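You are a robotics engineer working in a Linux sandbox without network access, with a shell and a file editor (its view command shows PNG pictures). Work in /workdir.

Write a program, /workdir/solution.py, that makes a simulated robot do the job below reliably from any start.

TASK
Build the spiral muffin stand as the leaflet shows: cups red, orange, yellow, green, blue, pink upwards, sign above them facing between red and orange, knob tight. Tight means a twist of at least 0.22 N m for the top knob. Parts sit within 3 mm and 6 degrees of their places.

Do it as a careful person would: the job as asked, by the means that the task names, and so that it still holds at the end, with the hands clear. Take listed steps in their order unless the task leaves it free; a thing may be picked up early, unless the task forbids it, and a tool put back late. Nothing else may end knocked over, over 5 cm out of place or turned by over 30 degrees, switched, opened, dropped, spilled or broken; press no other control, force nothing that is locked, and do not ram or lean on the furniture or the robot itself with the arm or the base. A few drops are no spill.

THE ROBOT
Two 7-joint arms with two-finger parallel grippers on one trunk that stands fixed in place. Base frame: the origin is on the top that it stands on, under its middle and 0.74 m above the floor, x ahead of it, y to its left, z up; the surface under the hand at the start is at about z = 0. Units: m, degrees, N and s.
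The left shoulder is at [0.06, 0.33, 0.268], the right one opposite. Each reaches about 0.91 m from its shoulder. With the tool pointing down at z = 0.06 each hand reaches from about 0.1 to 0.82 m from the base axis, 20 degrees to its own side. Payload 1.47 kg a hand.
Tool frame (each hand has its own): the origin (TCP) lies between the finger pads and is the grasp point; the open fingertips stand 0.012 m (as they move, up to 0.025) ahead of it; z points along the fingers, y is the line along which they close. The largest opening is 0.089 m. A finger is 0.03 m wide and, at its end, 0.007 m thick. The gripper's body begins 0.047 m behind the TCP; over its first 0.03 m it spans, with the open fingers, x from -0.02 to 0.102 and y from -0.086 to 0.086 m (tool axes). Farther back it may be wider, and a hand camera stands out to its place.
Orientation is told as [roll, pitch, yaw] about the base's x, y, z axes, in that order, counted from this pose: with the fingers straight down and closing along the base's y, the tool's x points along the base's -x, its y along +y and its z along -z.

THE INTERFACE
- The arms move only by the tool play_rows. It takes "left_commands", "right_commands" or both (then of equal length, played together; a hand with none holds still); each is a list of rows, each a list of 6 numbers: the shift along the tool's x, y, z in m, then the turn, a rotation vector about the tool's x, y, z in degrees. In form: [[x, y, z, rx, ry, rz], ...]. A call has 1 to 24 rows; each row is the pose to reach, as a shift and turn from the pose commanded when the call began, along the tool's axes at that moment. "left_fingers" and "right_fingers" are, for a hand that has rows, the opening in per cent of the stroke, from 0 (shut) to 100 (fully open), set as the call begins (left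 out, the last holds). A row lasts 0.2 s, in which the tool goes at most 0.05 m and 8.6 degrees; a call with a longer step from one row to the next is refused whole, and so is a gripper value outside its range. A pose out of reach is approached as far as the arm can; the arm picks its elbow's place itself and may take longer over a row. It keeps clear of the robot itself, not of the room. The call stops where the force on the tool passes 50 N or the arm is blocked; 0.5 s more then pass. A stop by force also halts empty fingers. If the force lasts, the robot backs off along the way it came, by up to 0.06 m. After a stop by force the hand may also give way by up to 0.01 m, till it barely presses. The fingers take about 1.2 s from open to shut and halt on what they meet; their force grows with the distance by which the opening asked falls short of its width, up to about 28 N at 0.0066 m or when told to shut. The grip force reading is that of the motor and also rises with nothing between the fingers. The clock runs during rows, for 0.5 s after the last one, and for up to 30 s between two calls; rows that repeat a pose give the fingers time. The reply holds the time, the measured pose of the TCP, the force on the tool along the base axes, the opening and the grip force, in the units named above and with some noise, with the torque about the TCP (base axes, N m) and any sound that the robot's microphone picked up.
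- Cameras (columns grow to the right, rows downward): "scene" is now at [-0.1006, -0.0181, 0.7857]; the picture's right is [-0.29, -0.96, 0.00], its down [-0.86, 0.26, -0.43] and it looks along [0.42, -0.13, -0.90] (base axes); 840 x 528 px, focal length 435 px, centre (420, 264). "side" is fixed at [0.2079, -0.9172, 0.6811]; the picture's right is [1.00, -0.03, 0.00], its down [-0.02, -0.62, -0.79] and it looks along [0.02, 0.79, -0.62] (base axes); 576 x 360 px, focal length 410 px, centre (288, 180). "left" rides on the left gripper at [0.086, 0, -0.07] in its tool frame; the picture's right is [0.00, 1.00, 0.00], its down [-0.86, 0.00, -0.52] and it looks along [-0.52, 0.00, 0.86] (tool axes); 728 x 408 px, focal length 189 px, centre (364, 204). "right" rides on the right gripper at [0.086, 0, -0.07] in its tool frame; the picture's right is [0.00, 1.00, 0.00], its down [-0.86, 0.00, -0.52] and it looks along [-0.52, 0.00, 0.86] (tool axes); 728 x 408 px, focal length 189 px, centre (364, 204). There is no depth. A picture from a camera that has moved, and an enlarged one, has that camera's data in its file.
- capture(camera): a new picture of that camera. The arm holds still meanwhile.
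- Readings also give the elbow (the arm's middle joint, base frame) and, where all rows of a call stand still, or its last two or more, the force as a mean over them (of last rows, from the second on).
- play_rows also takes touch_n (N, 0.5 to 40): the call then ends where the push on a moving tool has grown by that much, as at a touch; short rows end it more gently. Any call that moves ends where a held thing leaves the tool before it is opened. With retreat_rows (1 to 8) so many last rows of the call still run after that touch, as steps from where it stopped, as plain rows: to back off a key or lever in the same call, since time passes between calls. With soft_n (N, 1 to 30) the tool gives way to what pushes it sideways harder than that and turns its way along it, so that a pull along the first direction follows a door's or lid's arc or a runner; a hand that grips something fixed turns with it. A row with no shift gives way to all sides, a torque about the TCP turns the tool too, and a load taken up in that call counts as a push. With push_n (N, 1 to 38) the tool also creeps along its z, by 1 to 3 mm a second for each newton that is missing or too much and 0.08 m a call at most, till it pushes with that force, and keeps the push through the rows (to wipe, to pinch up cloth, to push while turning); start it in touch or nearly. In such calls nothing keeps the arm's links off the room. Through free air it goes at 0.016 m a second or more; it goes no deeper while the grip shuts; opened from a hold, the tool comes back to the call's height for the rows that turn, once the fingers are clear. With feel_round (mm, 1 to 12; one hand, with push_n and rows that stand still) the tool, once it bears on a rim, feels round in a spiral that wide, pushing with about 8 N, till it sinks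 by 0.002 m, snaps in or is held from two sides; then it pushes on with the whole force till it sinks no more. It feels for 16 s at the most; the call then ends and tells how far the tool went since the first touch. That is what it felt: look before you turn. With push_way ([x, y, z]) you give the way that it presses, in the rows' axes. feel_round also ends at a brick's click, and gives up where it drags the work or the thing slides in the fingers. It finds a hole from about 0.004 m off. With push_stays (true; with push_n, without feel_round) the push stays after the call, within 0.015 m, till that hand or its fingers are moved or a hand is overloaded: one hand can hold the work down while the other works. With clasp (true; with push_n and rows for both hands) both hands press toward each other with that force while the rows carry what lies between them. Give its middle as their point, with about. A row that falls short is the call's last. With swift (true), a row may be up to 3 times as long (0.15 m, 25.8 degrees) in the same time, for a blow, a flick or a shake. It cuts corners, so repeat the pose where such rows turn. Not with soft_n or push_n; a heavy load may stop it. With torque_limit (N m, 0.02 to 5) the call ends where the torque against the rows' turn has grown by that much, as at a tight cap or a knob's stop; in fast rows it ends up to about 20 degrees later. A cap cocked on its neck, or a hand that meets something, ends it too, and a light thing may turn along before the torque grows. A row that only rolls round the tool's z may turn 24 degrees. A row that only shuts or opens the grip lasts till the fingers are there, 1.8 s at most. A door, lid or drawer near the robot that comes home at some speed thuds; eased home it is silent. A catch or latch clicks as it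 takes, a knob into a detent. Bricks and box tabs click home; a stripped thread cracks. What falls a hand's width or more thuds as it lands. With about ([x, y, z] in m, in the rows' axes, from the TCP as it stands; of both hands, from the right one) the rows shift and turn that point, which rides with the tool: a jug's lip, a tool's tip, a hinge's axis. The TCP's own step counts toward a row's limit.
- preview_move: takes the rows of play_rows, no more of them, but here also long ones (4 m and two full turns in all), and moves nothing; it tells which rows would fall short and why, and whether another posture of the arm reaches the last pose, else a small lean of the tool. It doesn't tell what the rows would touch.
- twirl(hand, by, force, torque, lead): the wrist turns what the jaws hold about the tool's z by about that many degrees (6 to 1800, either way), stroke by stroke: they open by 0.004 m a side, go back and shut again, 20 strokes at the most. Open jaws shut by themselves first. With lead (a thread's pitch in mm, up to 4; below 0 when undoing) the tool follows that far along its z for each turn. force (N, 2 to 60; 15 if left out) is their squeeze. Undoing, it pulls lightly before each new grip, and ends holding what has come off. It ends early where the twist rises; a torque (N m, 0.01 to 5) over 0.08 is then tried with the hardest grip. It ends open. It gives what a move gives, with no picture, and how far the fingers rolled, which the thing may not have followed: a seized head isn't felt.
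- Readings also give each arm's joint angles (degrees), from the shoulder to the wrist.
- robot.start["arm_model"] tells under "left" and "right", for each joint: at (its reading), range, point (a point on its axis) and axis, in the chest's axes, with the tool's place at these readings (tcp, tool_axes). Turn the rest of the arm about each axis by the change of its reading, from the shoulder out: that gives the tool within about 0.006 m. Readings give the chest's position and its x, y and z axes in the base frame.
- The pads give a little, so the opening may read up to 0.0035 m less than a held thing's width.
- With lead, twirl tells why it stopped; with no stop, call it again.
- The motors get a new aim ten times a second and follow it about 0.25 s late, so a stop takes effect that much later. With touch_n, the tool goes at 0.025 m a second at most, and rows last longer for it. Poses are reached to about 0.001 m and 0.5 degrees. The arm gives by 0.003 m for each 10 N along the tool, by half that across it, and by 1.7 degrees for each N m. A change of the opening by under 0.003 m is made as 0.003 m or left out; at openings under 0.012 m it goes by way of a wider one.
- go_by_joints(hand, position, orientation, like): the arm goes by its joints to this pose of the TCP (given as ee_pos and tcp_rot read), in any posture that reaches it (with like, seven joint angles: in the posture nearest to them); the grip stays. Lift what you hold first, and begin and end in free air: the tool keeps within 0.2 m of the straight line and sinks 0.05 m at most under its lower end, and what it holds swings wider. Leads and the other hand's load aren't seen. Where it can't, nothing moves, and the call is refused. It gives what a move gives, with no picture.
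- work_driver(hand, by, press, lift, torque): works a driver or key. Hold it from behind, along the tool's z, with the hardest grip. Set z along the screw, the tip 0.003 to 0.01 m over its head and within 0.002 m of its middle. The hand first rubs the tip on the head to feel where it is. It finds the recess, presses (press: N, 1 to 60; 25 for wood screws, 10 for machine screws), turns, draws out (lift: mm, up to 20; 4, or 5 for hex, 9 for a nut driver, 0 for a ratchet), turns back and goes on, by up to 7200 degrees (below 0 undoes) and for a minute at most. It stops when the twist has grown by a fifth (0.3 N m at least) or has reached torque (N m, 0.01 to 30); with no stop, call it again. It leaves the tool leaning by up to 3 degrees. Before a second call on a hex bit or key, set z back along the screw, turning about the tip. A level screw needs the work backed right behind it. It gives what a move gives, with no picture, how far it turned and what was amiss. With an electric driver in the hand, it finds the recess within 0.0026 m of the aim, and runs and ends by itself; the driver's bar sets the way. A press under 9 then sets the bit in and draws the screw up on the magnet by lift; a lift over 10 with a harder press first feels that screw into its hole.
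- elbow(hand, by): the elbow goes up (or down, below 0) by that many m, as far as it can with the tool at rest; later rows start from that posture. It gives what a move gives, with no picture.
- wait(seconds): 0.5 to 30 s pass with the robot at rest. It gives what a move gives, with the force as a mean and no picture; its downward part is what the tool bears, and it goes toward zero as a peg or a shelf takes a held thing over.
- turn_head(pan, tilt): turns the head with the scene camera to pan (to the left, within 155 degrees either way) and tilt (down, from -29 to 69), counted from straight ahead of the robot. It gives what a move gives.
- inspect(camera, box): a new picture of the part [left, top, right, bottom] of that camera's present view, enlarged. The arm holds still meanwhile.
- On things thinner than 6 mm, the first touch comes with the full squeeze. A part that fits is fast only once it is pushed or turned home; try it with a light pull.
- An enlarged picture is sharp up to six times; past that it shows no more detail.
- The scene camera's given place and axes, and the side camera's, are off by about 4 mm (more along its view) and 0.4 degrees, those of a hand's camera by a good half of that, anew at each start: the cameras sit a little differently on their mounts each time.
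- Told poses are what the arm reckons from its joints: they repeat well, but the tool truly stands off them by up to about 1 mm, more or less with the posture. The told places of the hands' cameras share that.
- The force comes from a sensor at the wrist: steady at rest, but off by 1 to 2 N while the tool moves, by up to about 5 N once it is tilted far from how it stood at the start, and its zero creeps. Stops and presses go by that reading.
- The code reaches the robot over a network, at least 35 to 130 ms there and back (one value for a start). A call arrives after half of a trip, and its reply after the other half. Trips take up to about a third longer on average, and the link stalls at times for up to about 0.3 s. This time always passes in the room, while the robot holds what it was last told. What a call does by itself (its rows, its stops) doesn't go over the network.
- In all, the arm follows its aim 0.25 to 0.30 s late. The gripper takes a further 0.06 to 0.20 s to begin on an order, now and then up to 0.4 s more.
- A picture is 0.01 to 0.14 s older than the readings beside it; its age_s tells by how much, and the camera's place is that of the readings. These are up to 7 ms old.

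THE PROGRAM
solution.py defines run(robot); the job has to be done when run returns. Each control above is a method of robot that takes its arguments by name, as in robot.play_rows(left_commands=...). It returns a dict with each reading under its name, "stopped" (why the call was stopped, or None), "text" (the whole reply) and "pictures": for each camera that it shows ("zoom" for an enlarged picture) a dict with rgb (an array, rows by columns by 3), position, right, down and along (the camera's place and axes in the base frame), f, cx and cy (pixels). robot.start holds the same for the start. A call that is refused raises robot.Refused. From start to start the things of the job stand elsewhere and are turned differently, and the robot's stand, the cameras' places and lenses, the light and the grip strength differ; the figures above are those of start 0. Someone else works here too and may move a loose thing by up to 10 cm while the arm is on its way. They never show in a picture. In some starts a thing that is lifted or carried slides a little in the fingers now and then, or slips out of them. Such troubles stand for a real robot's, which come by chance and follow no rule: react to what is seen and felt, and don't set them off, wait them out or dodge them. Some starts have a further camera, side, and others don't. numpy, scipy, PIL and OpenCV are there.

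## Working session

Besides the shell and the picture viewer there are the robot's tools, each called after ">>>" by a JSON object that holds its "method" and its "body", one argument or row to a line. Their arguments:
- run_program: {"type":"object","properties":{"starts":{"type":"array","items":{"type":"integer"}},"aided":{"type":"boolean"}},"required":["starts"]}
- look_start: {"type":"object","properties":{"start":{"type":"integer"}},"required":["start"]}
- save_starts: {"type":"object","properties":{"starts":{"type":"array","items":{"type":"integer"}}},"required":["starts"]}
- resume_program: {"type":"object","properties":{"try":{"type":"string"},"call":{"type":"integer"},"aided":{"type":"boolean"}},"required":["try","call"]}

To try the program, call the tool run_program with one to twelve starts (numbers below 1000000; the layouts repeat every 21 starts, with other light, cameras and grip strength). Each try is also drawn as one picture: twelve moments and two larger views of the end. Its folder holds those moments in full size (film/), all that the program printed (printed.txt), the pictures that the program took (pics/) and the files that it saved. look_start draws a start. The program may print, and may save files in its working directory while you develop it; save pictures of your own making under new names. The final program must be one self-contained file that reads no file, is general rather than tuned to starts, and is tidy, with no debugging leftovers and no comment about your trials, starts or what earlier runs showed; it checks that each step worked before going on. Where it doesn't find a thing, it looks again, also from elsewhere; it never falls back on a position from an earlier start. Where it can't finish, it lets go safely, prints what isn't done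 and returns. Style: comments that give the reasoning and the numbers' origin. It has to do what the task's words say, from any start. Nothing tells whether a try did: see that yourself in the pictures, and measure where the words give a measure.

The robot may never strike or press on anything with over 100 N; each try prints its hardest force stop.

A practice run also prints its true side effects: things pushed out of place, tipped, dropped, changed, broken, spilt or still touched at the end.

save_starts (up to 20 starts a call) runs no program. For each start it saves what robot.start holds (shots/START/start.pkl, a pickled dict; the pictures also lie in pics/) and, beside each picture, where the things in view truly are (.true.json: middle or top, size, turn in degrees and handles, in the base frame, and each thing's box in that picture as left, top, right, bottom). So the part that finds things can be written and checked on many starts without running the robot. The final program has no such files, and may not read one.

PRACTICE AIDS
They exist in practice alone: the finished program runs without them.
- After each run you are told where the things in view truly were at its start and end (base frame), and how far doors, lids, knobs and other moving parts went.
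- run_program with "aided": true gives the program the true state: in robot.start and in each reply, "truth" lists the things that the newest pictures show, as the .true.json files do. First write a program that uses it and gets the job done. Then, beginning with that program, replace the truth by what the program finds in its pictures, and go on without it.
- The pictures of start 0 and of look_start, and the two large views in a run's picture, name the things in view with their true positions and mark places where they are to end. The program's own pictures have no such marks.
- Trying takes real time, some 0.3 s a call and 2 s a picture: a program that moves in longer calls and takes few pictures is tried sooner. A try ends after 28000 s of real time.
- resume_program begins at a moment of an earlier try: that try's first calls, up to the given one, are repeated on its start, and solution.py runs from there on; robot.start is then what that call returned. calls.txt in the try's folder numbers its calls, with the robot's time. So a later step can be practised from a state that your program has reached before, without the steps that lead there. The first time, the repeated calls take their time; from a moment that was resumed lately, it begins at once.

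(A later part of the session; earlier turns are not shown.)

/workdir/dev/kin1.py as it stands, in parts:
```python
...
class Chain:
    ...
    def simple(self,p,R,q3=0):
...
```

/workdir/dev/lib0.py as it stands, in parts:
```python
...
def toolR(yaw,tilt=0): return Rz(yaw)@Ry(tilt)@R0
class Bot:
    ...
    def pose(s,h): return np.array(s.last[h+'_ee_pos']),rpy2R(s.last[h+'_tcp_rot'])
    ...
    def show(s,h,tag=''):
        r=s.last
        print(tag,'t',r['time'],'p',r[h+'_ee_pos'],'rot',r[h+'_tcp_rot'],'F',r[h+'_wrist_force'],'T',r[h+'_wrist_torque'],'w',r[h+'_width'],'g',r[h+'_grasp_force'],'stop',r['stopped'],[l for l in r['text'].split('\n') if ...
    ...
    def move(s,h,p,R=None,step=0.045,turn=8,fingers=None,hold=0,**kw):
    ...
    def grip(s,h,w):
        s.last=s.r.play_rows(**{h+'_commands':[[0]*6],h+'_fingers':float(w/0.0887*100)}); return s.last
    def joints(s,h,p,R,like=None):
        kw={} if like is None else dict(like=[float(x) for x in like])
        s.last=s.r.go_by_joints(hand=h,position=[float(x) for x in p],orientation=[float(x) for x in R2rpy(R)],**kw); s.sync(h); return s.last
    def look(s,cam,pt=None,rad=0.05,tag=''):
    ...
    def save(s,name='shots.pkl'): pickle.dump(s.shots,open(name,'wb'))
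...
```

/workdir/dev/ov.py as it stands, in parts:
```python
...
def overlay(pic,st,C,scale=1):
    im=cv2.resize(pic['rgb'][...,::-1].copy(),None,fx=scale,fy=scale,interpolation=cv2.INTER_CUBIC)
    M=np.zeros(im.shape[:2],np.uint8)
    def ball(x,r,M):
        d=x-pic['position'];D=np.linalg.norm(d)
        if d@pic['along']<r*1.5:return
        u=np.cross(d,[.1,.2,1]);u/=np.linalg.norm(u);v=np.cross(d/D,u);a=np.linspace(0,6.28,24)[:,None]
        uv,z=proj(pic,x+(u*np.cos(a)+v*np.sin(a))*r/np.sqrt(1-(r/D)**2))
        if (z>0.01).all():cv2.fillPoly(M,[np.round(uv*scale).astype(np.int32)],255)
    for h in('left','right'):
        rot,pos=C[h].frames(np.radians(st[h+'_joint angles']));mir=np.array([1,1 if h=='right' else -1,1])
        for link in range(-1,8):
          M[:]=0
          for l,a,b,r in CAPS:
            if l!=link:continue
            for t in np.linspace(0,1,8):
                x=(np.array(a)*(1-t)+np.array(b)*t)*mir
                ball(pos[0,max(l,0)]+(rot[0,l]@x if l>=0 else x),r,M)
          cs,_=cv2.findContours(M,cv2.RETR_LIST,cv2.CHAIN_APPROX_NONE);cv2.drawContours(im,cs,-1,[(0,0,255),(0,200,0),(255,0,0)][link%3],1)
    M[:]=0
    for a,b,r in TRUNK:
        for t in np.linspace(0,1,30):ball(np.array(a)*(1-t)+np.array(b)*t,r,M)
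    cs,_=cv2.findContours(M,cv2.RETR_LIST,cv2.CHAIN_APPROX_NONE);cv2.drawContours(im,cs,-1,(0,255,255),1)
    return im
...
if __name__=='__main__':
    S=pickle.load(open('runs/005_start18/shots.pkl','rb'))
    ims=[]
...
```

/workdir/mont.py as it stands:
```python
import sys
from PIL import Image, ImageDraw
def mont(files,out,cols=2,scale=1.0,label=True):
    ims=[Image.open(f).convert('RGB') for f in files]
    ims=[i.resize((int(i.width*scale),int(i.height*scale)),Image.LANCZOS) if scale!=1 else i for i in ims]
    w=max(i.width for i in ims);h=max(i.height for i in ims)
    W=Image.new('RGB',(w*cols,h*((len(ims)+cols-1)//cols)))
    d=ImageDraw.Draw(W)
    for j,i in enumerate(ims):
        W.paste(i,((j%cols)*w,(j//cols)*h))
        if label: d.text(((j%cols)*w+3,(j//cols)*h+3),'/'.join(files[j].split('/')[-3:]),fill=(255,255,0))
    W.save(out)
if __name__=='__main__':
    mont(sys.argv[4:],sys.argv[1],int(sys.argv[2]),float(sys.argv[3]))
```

View /tmp/a.png

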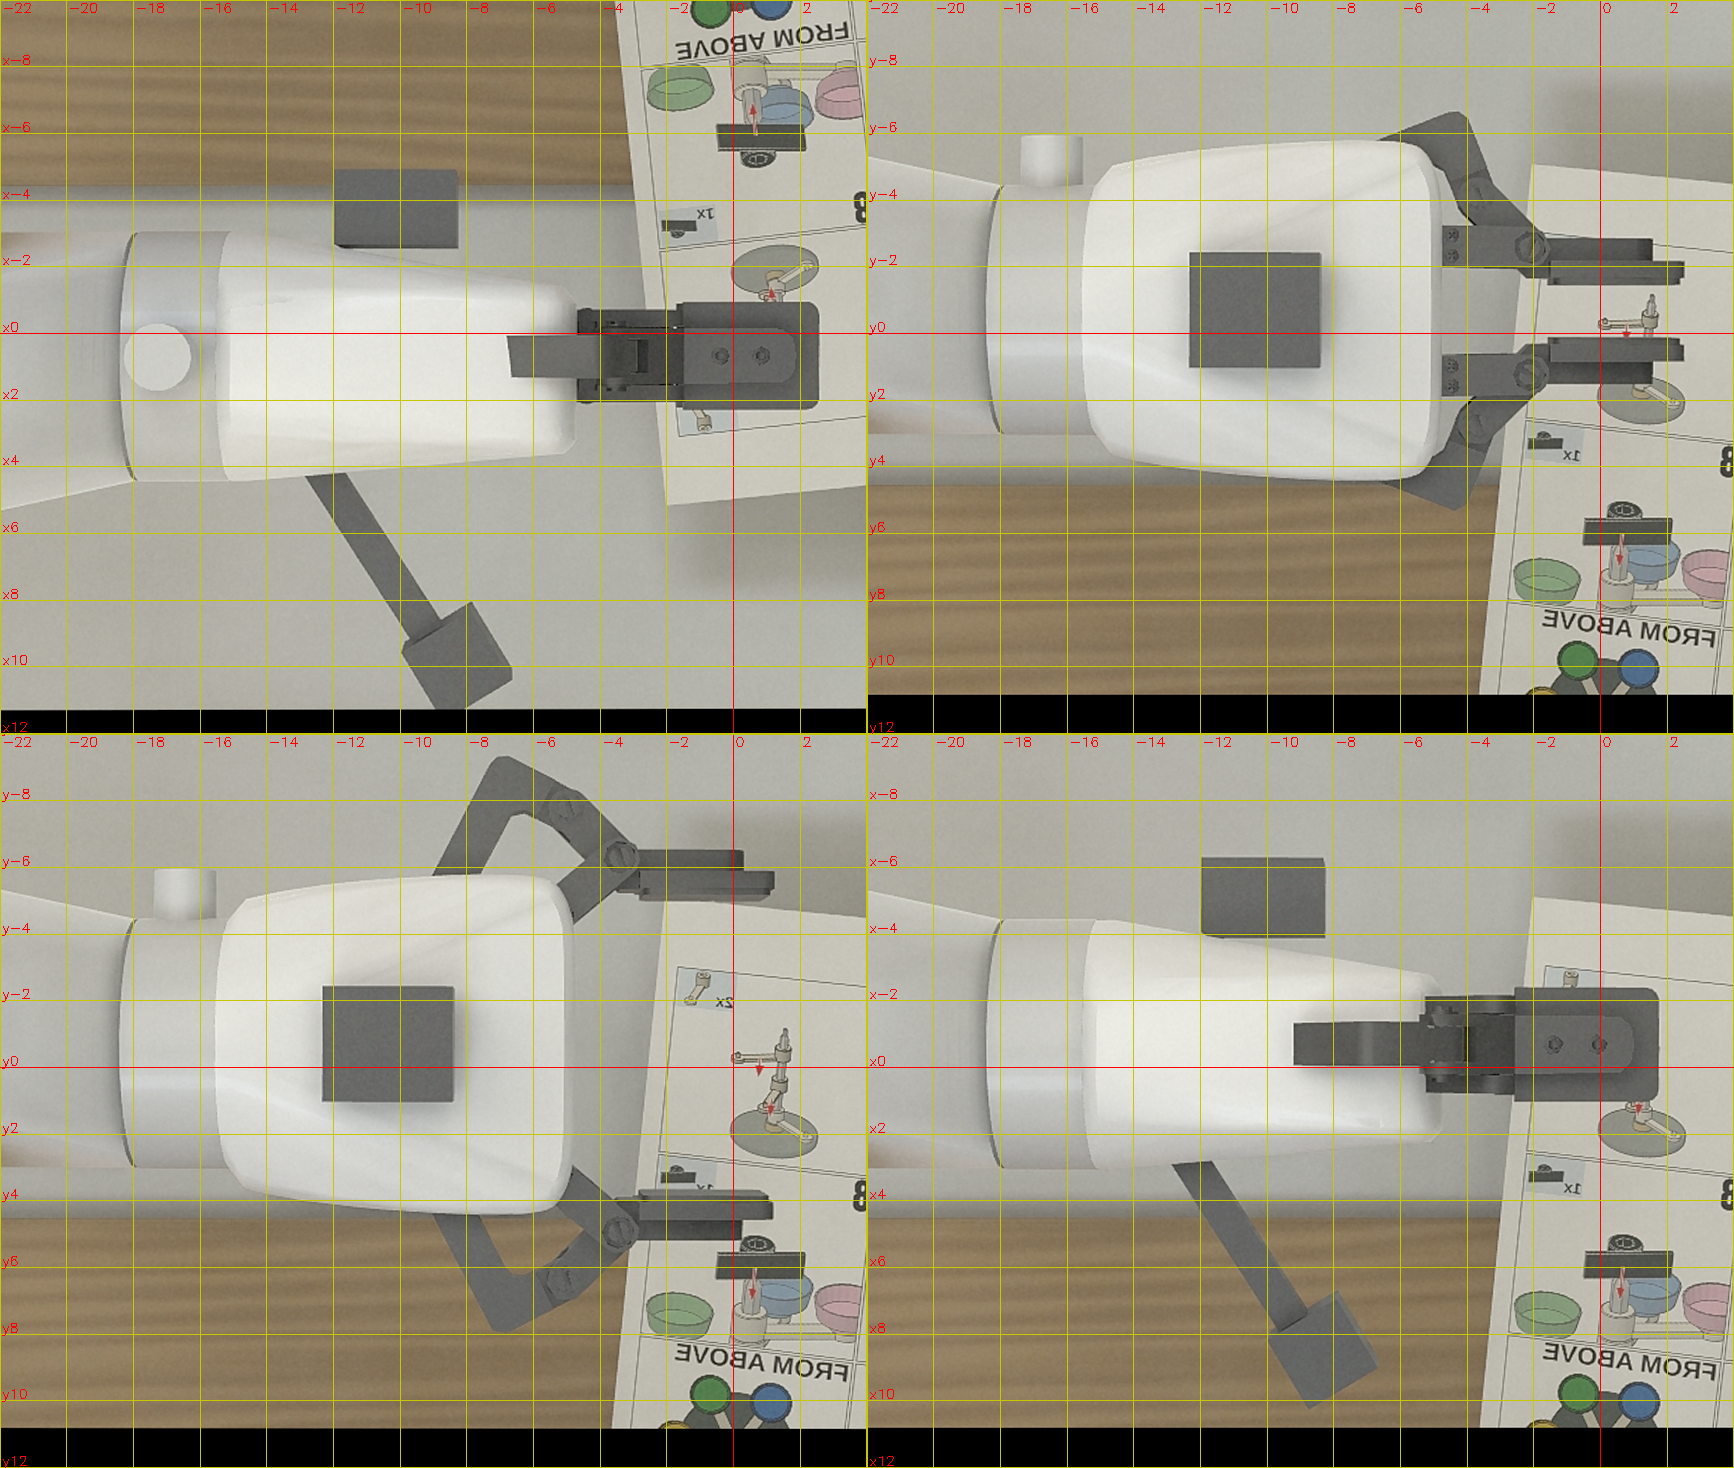

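```bash
cd /workdir; cat > dev/caps.py <<'E'
CAPS=[(-1,(0,0,-.268),(0,0,-.11),.048),
(0,(0,0,-.11),(0,0,0),.048),(0,(0,0,0),(0,.07,0),.05),
(1,(0,.075,0),(0,.075,.1),.048),(1,(0,.075,.1),(0,0,.14),.048),(1,(0,0,.14),(0,0,.2),.048),
(2,(0,0,-.09),(0.0525,0,0),.048),(2,(0.0525,0,0),(0.0525,-.06,0),.046),
(3,(0,-.065,0),(-.05,-.065,.08),.044),(3,(-.05,-.065,.08),(-.0775,0,.12),.044),(3,(-.0775,0,.12),(-.0775,0,.18),.044),
(4,(0,0,-.16),(0,0,-.11),.042),(4,(0,0,-.11),(0,-.06,-.05),.035),(4,(0,-.06,-.05),(0,-.06,0),.035),
(5,(0,0,0),(-.076,0,0),.042),(5,(-.076,0,0),(-.076,0,.09),.04),
(7,(0,0,-.15),(0,0,-.11),.04)]
TRUNK=[((0,0,0.02),(0,0,.1),.05),((0.03,0,.12),(-.03,0,.12),.03),((-0.02,0,.12),(-.16,0,.75),.02)]
E
sed -i "s/mir=np.array(\[1,1 if h=='right' else -1,1\])/mir=np.array([1,1,1])/; s/005_start18/006_start18/" dev/ov.py; python3 dev/ov.py 6 7 8 9 10 11
```

```text
(no output)
```

View /tmp/a.png

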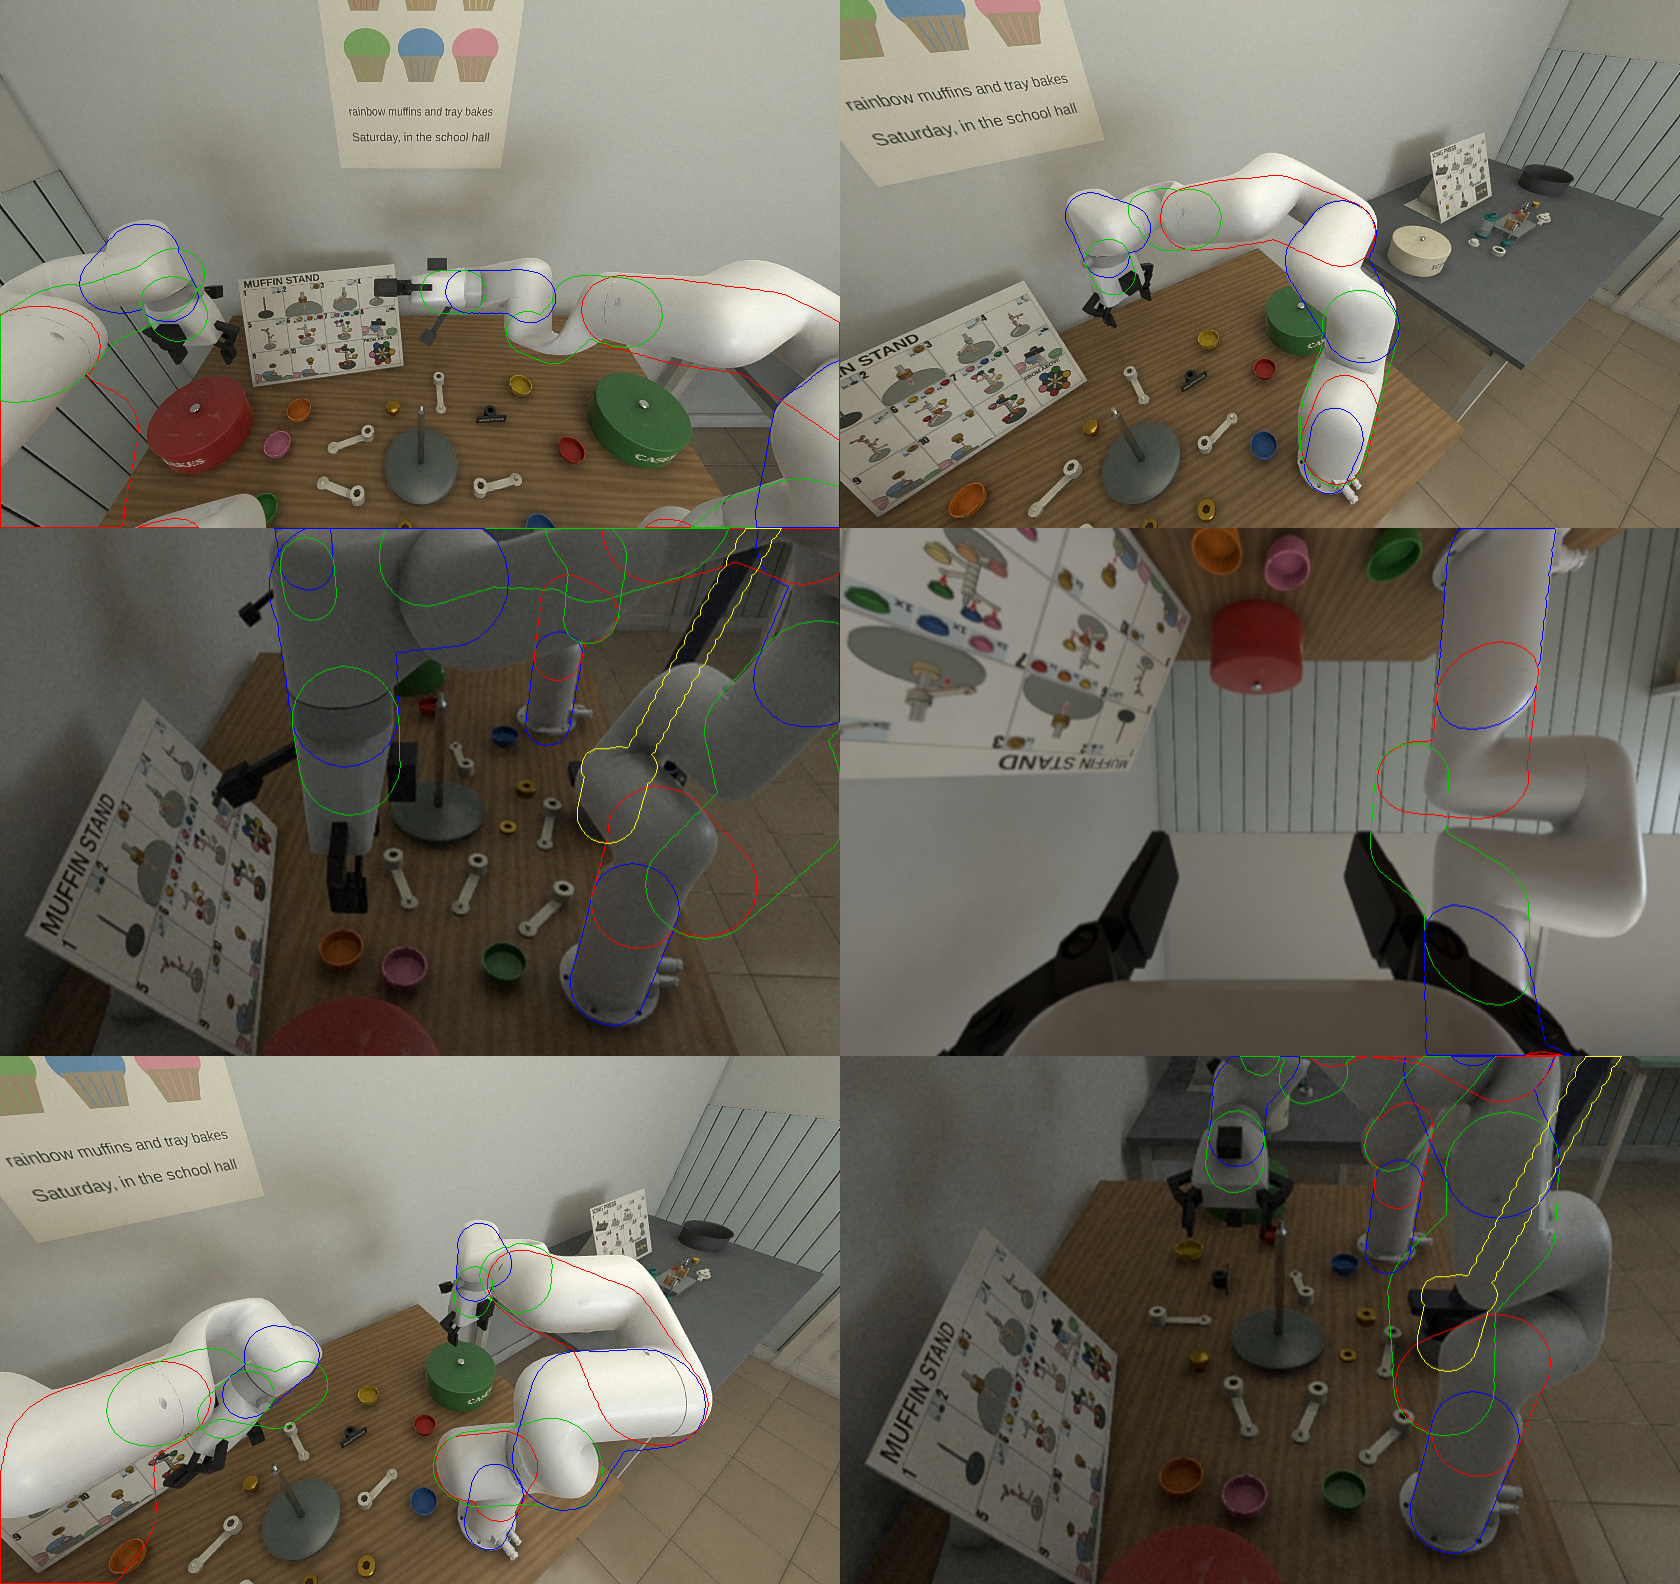

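```bash
cd /workdir; cat > dev/caps.py <<'E'
CAPS=[(-1,(0,0,-.268),(0,0,-.11),.048),
(0,(0,0,-.11),(0,0,0),.046),(0,(0,0,0),(0,.10,0),.048),
(1,(0,.10,0),(0,.10,.11),.045),(1,(0,.10,.11),(0,0,.11),.047),(1,(0,0,.11),(0,0,.2),.047),
(2,(0,0,-.09),(0.0525,0,0),.048),(2,(0.0525,0,0),(0.0525,-.09,0),.044),
(3,(0,-.09,0),(-.0775,-.09,.08),.04),(3,(-.0775,-.09,.08),(-.0775,0,.08),.044),(3,(-.0775,0,.08),(-.0775,0,.18),.044),
(4,(0,0,-.16),(0,0,-.13),.042),(4,(0,0,-.13),(0,-.07,-.06),.035),(4,(0,-.07,-.06),(0,-.07,0),.036),(4,(0,-.07,0),(0,0,0),.04),
(5,(0,0,0),(-.076,0,0),.042),(5,(-.076,0,-0.01),(-.076,0,.09),.04),
(7,(0,0,-.15),(0,0,-.11),.04)]
TRUNK=[((0,0,0.02),(0,0,.1),.05),((0.05,0,.12),(-.03,0,.12),.025),((-0.02,0,.12),(-.18,0,.75),.022)]
E
sed -i "s/mir=np.array(\[1,1,1\])/mir=np.array([1,1 if h=='right' else -1,1])/" dev/ov.py; python3 dev/ov.py 6 9 10 11; python3 - <<'E'
import cv2,pickle
exec(open('dev/ov.py').read().split("if __name__")[0])
a=cv2.imread('/tmp/a.png');ims=[]
for s,c in((1,'scene'),(3,'side')):
    d=pickle.load(open(f'shots/{s}/start.pkl','rb'));p=d['pictures'][c]
    ims.append(cv2.resize(overlay(p,d,C,840/p['rgb'].shape[1]),(840,528)))
cv2.imwrite('/tmp/a.png',cv2.resize(np.vstack([a,np.hstack(ims)]),None,fx=.85,fy=.85,interpolation=cv2.INTER_AREA))
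E
```

```text
(no output)
```

View /tmp/a.png

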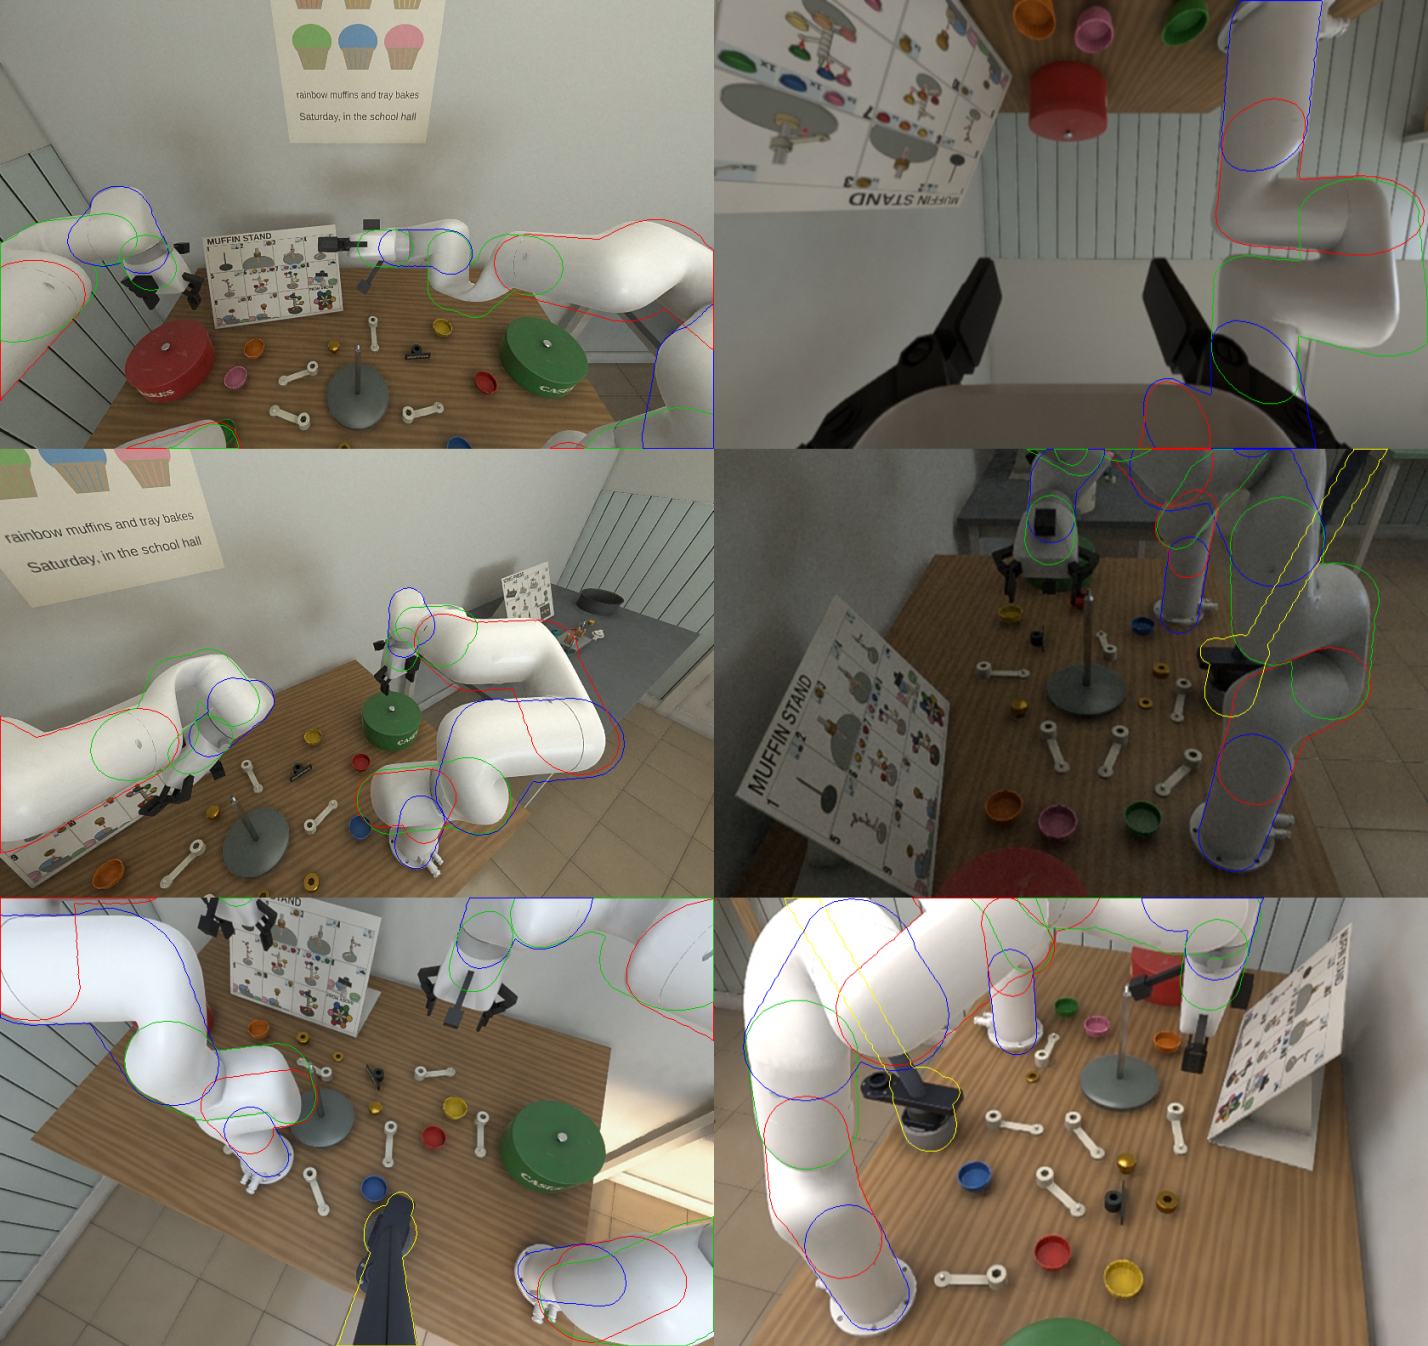

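```bash
cd /workdir; cat >> dev/lib0.py <<'E'
def setup(robot):
    b=Bot(robot)
    C={h:Chain(robot.start['arm_model'][h],np.array(robot.start['chest position'])) for h in('left','right')}
    def go(h,p,R,q3=0):
        q=C[h].simple(p,R,q3)
        if q is None: print('no ik',h,p);return False
        try: b.joints(h,p,R,q)
        except robot.Refused as e: print('refused',e);return False
        b.cmd[h]=(np.array(p,float),R)
        return True
    return b,C,go
E
cat > dev/e4.py <<'E'
def run(robot):
    b,C,go=setup(robot)
    T={t['name']:t for t in robot.start['truth']}
    go('left',[0.36,0.42,0.33],toolR(180))
    h='right'
    def view(pt,yaw,tilt,off,rad,tag):
        # off: where the point is to be, in the tool frame
        R=toolR(yaw,tilt);p=np.array(pt)-R@off
        return p,R
    tip=np.array([0.29,0,0.235])
    go(h,[0.35,-0.2,0.36],toolR(180))
    for yaw,tilt,off in((180,0,(.086,0,.035)),(90,0,(.086,0,.035)),(270,0,(.086,0,.035)),(270,0,(0,0,.05)),(180,0,(0,0,.05)),(270,38,(0,0,.05))):
        p,R=view(tip,yaw,tilt,off,0,'')
        go(h,p,R);b.last=robot.wait(seconds=0.5);b.look(h,tip,0.018,'post')
        if tilt==0 and yaw in(180,90): b.look(h,None,0,'full')
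    go(h,[0.35,-0.2,0.36],toolR(180))
    for tag,pt,rad in(('arm',[0.249,-0.167,0.013],0.05),('sign',[0.409,-0.177,0.013],0.04),('cup',[0.314,-0.347,0.014],0.04)):
        for yaw,tilt,off in((180,0,(.06,0,.07)),(120,0,(0,0,.07)),(240,0,(0,0,.07)),(180,30,(0,0,.07))):
            p,R=view(pt,yaw,tilt,off,0,'')
            b.move(h,p,R,hold=2);b.look(h,pt,rad,tag)
        b.move(h,p+[0,0,.05],toolR(180))
    b.save()
E
cat dev/lib0.py dev/kin1.py dev/e4.py > solution.py
```

```text
(no output)
```

>>> {"method": "run_program", "body": {
  "starts": [18],
  "aided": true
}}

```text
start 18: the program ran to its end; ended at 77 s after 51 calls; force stops 0; side effects: none; picture: runs/007_start18/film.png
truly, at the start (base frame, m): stand foot middle [0.29, 0.0, 0.122], turned -90.0 degrees; thick collar middle [0.129, -0.071, 0.009], turned 46.0 degrees; stand arm middle [0.127, 0.217, 0.013], turned 48.0 degrees; red muffin cup middle [0.314, -0.347, 0.014], turned -93.0 degrees; stand arm middle [0.238, 0.173, 0.013], turned 71.0 degrees; orange muffin cup middle [0.413, 0.309, 0.014], turned 91.0 degrees; stand arm middle [0.344, 0.167, 0.013], turned 110.0 degrees; yellow muffin cup middle [0.485, -0.271, 0.014], turned -80.0 degrees; stand arm middle [0.101, 0.028, 0.013], turned 76.0 degrees; green muffin cup middle [0.196, 0.32, 0.014], turned -93.0 degrees; stand arm middle [0.471, -0.052, 0.013], turned -179.0 degrees; blue muffin cup middle [0.159, -0.232, 0.014], turned -96.0 degrees; stand arm middle [0.249, -0.167, 0.013], turned -77.0 degrees; pink muffin cup middle [0.327, 0.334, 0.014], turned -84.0 degrees; name sign middle [0.409, -0.177, 0.013], turned -86.0 degrees; thin collar middle [0.17, 0.032, 0.004], turned -159.0 degrees
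truly, at the end (base frame, m): stand foot middle [0.29, 0.0, 0.122], turned -90.0 degrees; thick collar middle [0.129, -0.071, 0.009], turned 46.0 degrees; stand arm middle [0.127, 0.217, 0.013], turned 48.0 degrees; red muffin cup middle [0.314, -0.347, 0.014], turned -93.0 degrees; stand arm middle [0.238, 0.173, 0.013], turned 71.0 degrees; orange muffin cup middle [0.413, 0.309, 0.014], turned 91.0 degrees; stand arm middle [0.344, 0.167, 0.013], turned 110.0 degrees; yellow muffin cup middle [0.485, -0.271, 0.014], turned -80.0 degrees; stand arm middle [0.101, 0.028, 0.013], turned 76.0 degrees; green muffin cup middle [0.196, 0.32, 0.014], turned -93.0 degrees; stand arm middle [0.471, -0.052, 0.013], turned -179.0 degrees; blue muffin cup middle [0.159, -0.232, 0.014], turned -96.0 degrees; stand arm middle [0.249, -0.167, 0.013], turned -77.0 degrees; pink muffin cup middle [0.327, 0.334, 0.014], turned -84.0 degrees; name sign middle [0.409, -0.177, 0.013], turned -86.0 degrees; thin collar middle [0.17, 0.032, 0.004], turned -159.0 degrees
```

```bash
cd /workdir; python3 mont.py /tmp/a.png 3 0.85 $(ls runs/007_start18/pics/*zoom.png | head -18)
```

```text
(no output)
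```

View /tmp/a.png

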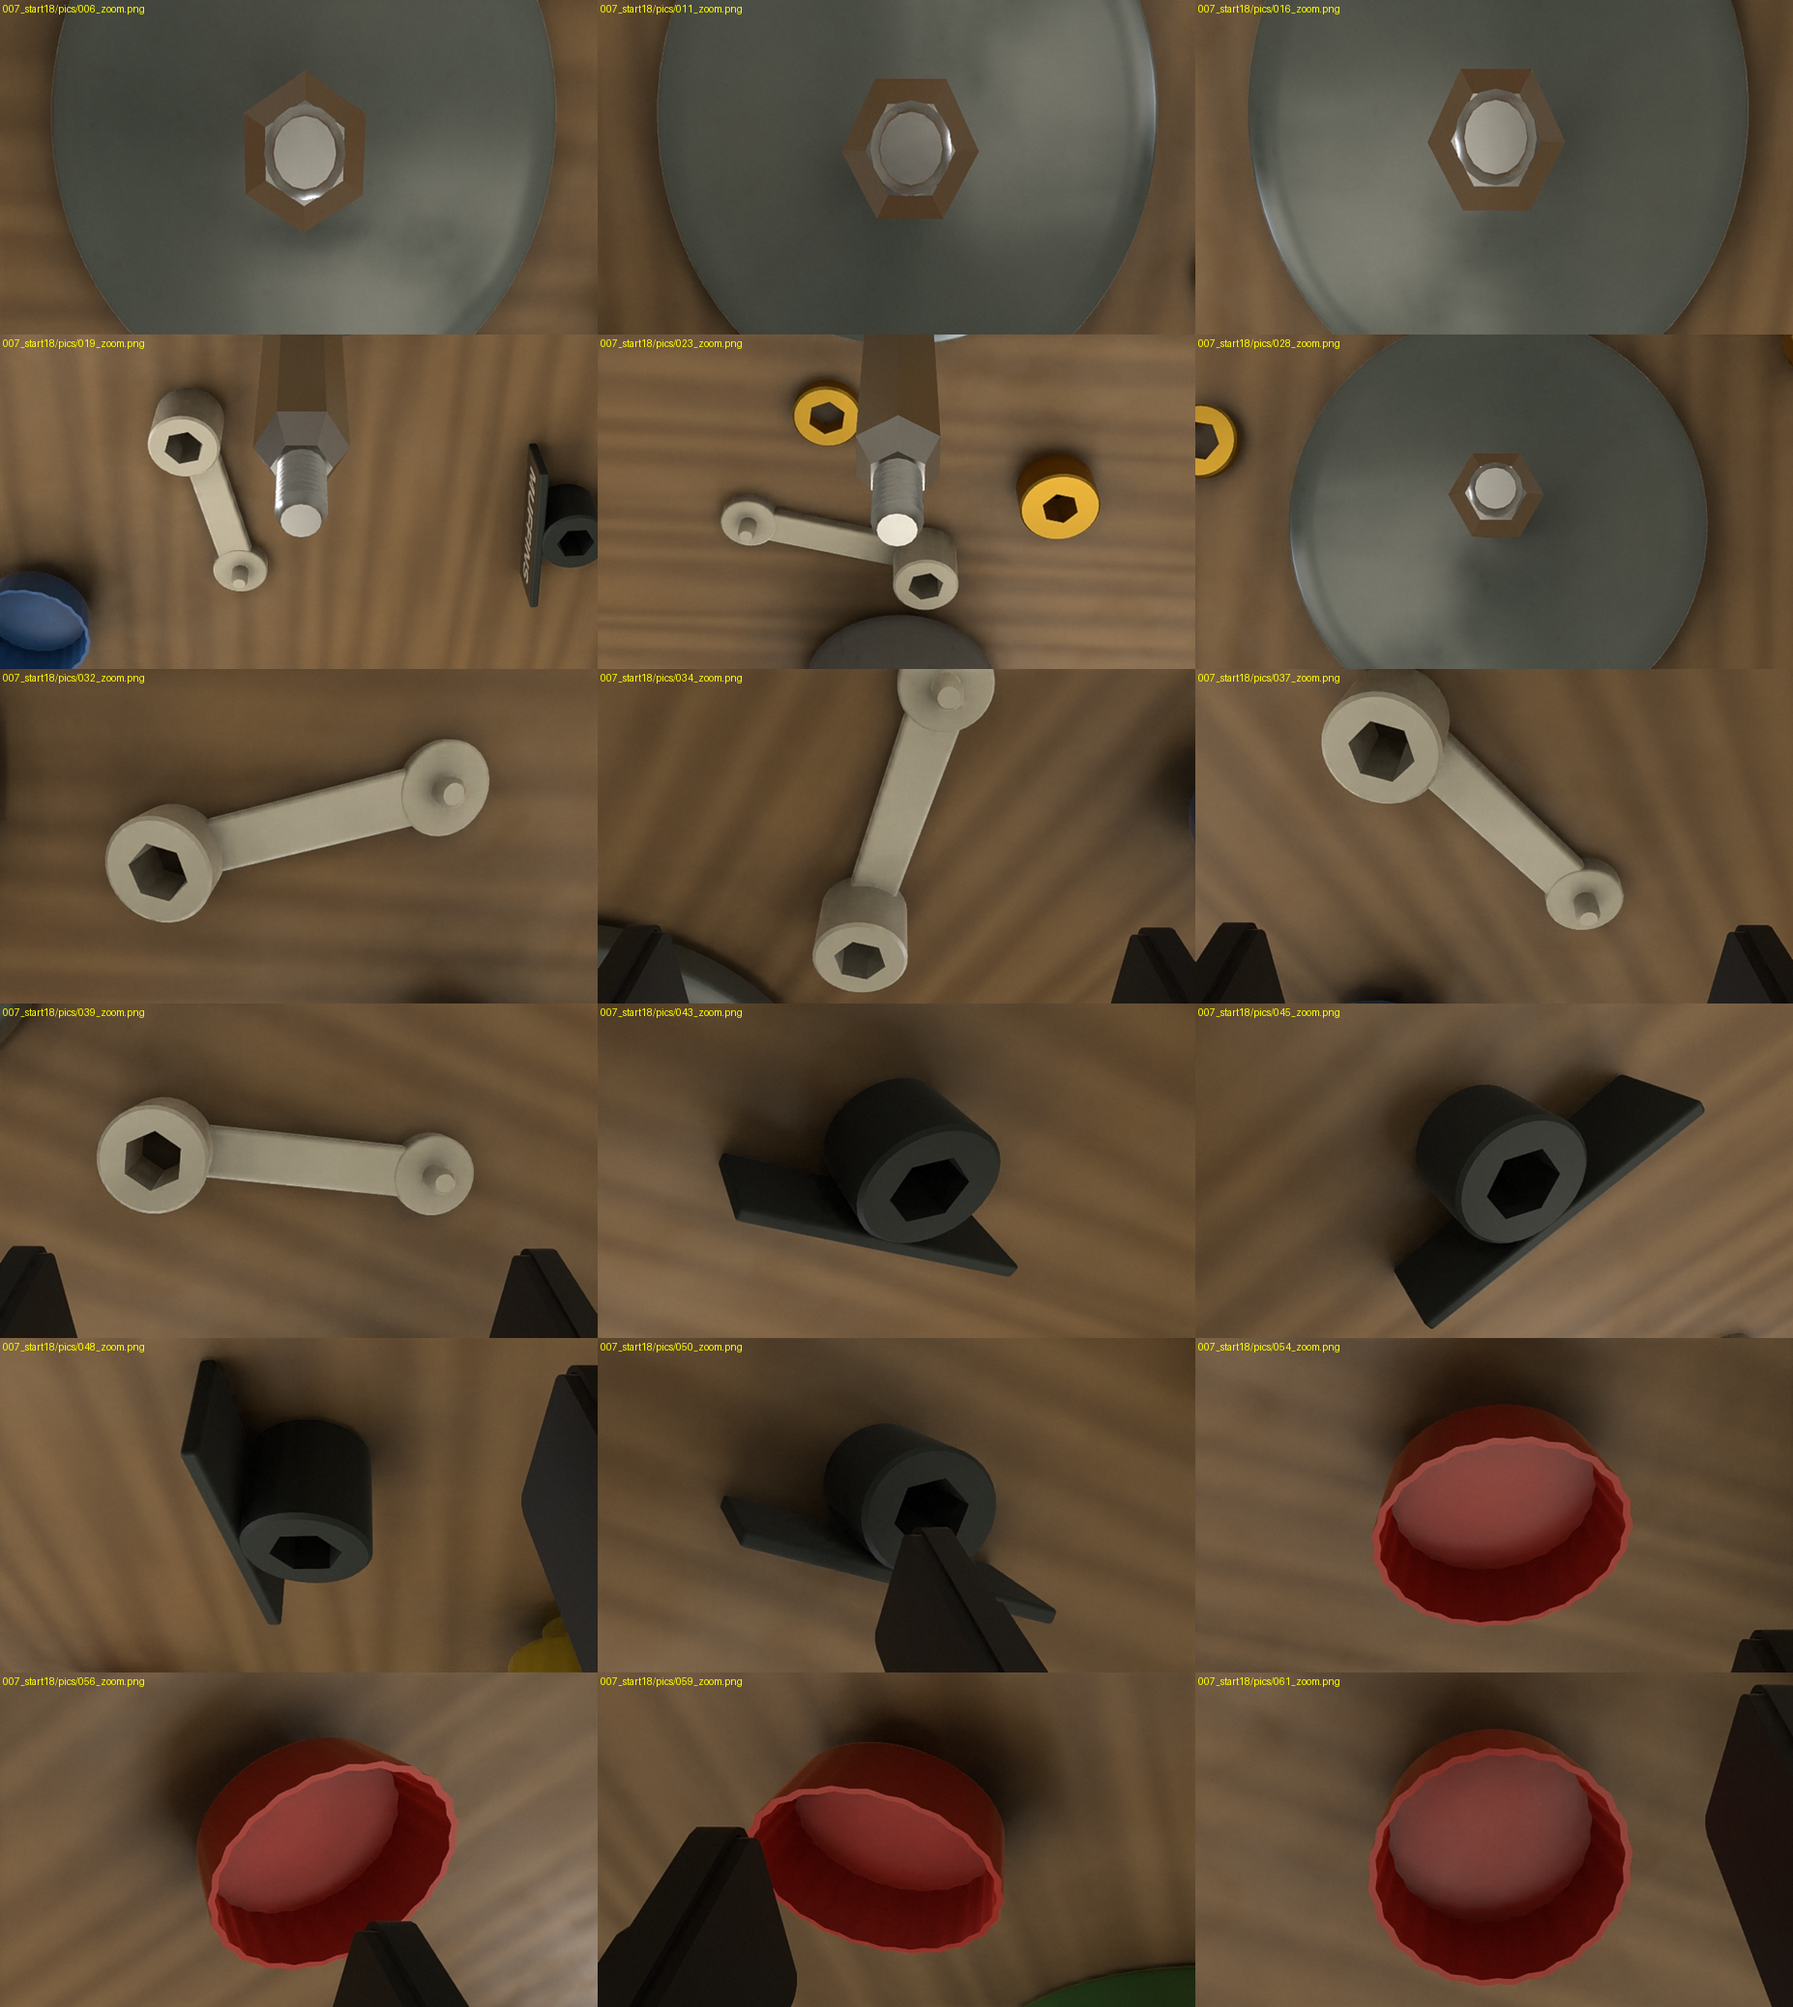

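```bash
cd /workdir; cat >> dev/lib0.py <<'E'
def tipz(w): return 0.012+np.sqrt(.055**2-(.035465-(.0887-w)/2)**2)-.042039
def tr(b,*names):
    r=b.r.capture(camera='scene')
    for t in r['truth']:
        if any(n in t['name'] for n in names) and (t['centre'][2]>0.015 or 'arm' not in t['name']): print('   TRUTH',t['name'],t['centre'],t['yaw'],t['tilt'],t['foot_top_z'])
E
cat > dev/e5.py <<'E'
def run(robot):
    b,C,go=setup(robot)
    go('left',[0.36,0.42,0.33],toolR(180))
    b.last=robot.turn_head(pan=0,tilt=60);b.look('scene')
    h='right';post=np.array([0.29,0,0]);th=36
    def job(c,yaw,pyaw,w,h0,seat,name):
        R=toolR(yaw,-th);off=np.array([0.008,0,tipz(w)]);ze=h0+0.008*np.sin(np.radians(th))
        p=np.array([c[0],c[1],ze])-R@off
        go(h,p+[0,0,.27],R);b.move(h,p+[0,0,.08],fingers=(w+.02)/.0887*100)
        b.look(h,[c[0],c[1],0.013],0.03,'pre')
        b.move(h,p+[0,0,.01]);b.move(h,p,step=0.005,touch_n=8);b.show(h,'down')
        b.grip(h,0);b.show(h,'grip')
        b.move(h,p+[0,0,.27]);b.show(h,'up')
        R=toolR(pyaw,-th);p=post+[0,0,ze]-R@off
        b.move(h,p+[0,0,.27],R);b.move(h,p+[0,0,.248],hold=2);b.show(h,'over')
        b.look(h,post+[0,0,.25],0.035,'held');b.look('scene',post+[0,0,.25],0.04,'held');tr(b,name,'foot')
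        for z in(.235,.225,.215,.20,.17,.12,.07,seat+.01,seat-.003):
            r=b.move(h,p+[0,0,z],step=0.005,touch_n=5);b.show(h,'z %.3f'%z)
            if r['stopped']:break
        print('bottom at',b.pose(h)[0][2]-p[2])
        b.look(h,post+[0,0,seat+.01],0.035,'seated');tr(b,name,'foot')
        b.grip(h,w+.016);b.show(h,'open')
        q=b.cmd[h][0]-R[:,2]*.05
        b.move(h,q);b.move(h,[q[0],q[1],.3]);tr(b,name,'foot')
    job([0.129,-0.071],120,104,0.036,0.002,0.010,'thick')
    a=np.radians(-77);hub=np.array([0.249,-0.167])-0.0415*np.array([np.cos(a),np.sin(a)])
    job(hub,133,120,0.03,0.009,0.028,'arm')
    b.save()
E
cat dev/lib0.py dev/kin1.py dev/e5.py > solution.py
```

```text
(no output)
```

>>> {"method": "run_program", "body": {
  "starts": [18],
  "aided": true
}}

```text
start 18: the program ran to its end; ended at 73 s after 55 calls; force stops 0; side effects: none; picture: runs/008_start18/film.png
truly, at the start (base frame, m): stand foot middle [0.29, 0.0, 0.122], turned -90.0 degrees; thick collar middle [0.129, -0.071, 0.009], turned 46.0 degrees; stand arm middle [0.127, 0.217, 0.013], turned 48.0 degrees; red muffin cup middle [0.314, -0.347, 0.014], turned -93.0 degrees; stand arm middle [0.238, 0.173, 0.013], turned 71.0 degrees; orange muffin cup middle [0.413, 0.309, 0.014], turned 91.0 degrees; stand arm middle [0.344, 0.167, 0.013], turned 110.0 degrees; yellow muffin cup middle [0.485, -0.271, 0.014], turned -80.0 degrees; stand arm middle [0.101, 0.028, 0.013], turned 76.0 degrees; green muffin cup middle [0.196, 0.32, 0.014], turned -93.0 degrees; stand arm middle [0.471, -0.052, 0.013], turned -179.0 degrees; blue muffin cup middle [0.159, -0.232, 0.014], turned -96.0 degrees; stand arm middle [0.249, -0.167, 0.013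], turned -77.0 degrees; pink muffin cup middle [0.327, 0.334, 0.014], turned -84.0 degrees; name sign middle [0.409, -0.177, 0.013], turned -86.0 degrees; thin collar middle [0.17, 0.032, 0.004], turned -159.0 degrees
truly, at the end (base frame, m): stand foot middle [0.29, 0.0, 0.122], turned -90.0 degrees; thick collar middle [0.29, 0.0, 0.031], turned 30.0 degrees; stand arm middle [0.127, 0.217, 0.013], turned 48.0 degrees; red muffin cup middle [0.314, -0.347, 0.014], turned -93.0 degrees; stand arm middle [0.238, 0.173, 0.013], turned 71.0 degrees; orange muffin cup middle [0.413, 0.309, 0.014], turned 91.0 degrees; stand arm middle [0.344, 0.167, 0.013], turned 110.0 degrees; yellow muffin cup middle [0.485, -0.271, 0.014], turned -80.0 degrees; stand arm middle [0.101, 0.028, 0.013], turned 76.0 degrees; green muffin cup middle [0.196, 0.32, 0.014], turned -93.0 degrees; stand arm middle [0.471, -0.052, 0.013], turned -179.0 degrees; blue muffin cup middle [0.159, -0.232, 0.014], turned -96.0 degrees; stand arm middle [0.291, -0.042, 0.052], turned -89.0 degrees; pink muffin cup middle [0.327, 0.334, 0.014], turned -84.0 degrees; name sign middle [0.409, -0.177, 0.013], turned -86.0 degrees; thin collar middle [0.17, 0.032, 0.004], turned -159.0 degrees
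, 0.04]
down t 47.8 p [0.2446, -0.1325, 0.038] rot [0.2, -36.1, 133.0] F [-0.9, 0.1, 0.8] T [-0.06, -0.15, -0.04] w 0.0492 g 0.0 stop None []
grip t 49.2 p [0.2448, -0.1327, 0.0381] rot [0.2, -36.1, 133.0] F [-0.8, 0.3, 1.1] T [-0.07, -0.16, -0.04] w 0.03 g 28.7 stop None []
up t 51.0 p [0.245, -0.1328, 0.3079] rot [0.1, -36.1, 133.0] F [-0.8, 0.3, 0.6] T [-0.08, -0.15, -0.04] w 0.03 g 27.7 stop None []
over t 53.5 p [0.2941, -0.0074, 0.2861] rot [0.0, -36.1, 120.3] F [-1.0, -0.4, 0.6] T [-0.01, -0.15, -0.09] w 0.03 g 28.0 stop None []
   TRUTH stand foot [0.29, 0.0, 0.122] -90.0 0 [0.0, 0.243]
   TRUTH stand arm [0.291, -0.043, 0.261] -89.0 0 [0.248, 0.274]
z 0.235 t 55.1 p [0.294, -0.0066, 0.2732] rot [0.0, -36.1, 120.3] F [-0.9, -0.4, 0.5] T [0.0, -0.14, -0.08] w 0.03 g 28.2 stop None []
z 0.225 t 56.3 p [0.2938, -0.007, 0.2637] rot [0.0, -36.1, 120.3] F [-0.8, -0.4, 0.5] T [-0.01, -0.13, -0.08] w 0.03 g 28.4 stop None []
z 0.215 t 57.6 p [0.2939, -0.0065, 0.2537] rot [0.0, -36.1, 120.3] F [-0.6, -0.4, 0.5] T [0.0, -0.11, -0.06] w 0.03 g 27.8 stop None []
z 0.200 t 58.8 p [0.2941, -0.0064, 0.2381] rot [0.0, -36.1, 120.3] F [-0.7, -0.2, 0.4] T [-0.02, -0.12, -0.06] w 0.03 g 27.4 stop None []
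z 0.170 t 60.9 p [0.294, -0.0066, 0.2083] rot [0.0, -36.1, 120.2] F [-0.7, -0.3, 0.7] T [-0.02, -0.13, -0.07] w 0.03 g 27.6 stop None []
z 0.120 t 63.5 p [0.2938, -0.0066, 0.1583] rot [0.0, -36.1, 120.3] F [-0.8, -0.2, 0.4] T [-0.02, -0.13, -0.07] w 0.03 g 28.2 stop None []
z 0.070 t 66.2 p [0.2941, -0.0063, 0.1084] rot [0.0, -36.0, 120.2] F [-0.7, -0.2, 0.6] T [-0.04, -0.13, -0.06] w 0.03 g 27.2 stop None []
z 0.038 t 68.5 p [0.2942, -0.0065, 0.0782] rot [0.0, -36.0, 120.2] F [-0.5, -0.5, 1.0] T [-0.01, -0.11, -0.06] w 0.03 g 27.9 stop stopped in row 7 (right hand): the force on the tool changed by as much as was asked; the commanded pose now lies on the row's line, as far along as the tool got ["stopped in row 7 (right hand): the force on the tool changed by as much as was asked; the commanded pose now lies on the row's line, as far along as the tool got"]
bottom at 0.039877433905921106
   TRUTH stand foot [0.29, 0.0, 0.122] -90.0 0 [0.0, 0.243]
   TRUTH stand arm [0.291, -0.042, 0.053] -89.0 0 [0.04, 0.066]
open t 69.9 p [0.2941, -0.0065, 0.0781] rot [0.0, -36.0, 120.2] F [-0.7, -0.4, 0.8] T [-0.01, -0.12, -0.07] w 0.0464 g 0.0 stop None []
   TRUTH stand foot [0.29, 0.0, 0.122] -90.0 0 [0.0, 0.243]
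   TRUTH stand arm [0.291, -0.042, 0.052] -89.0 1 [0.039, 0.066]
```

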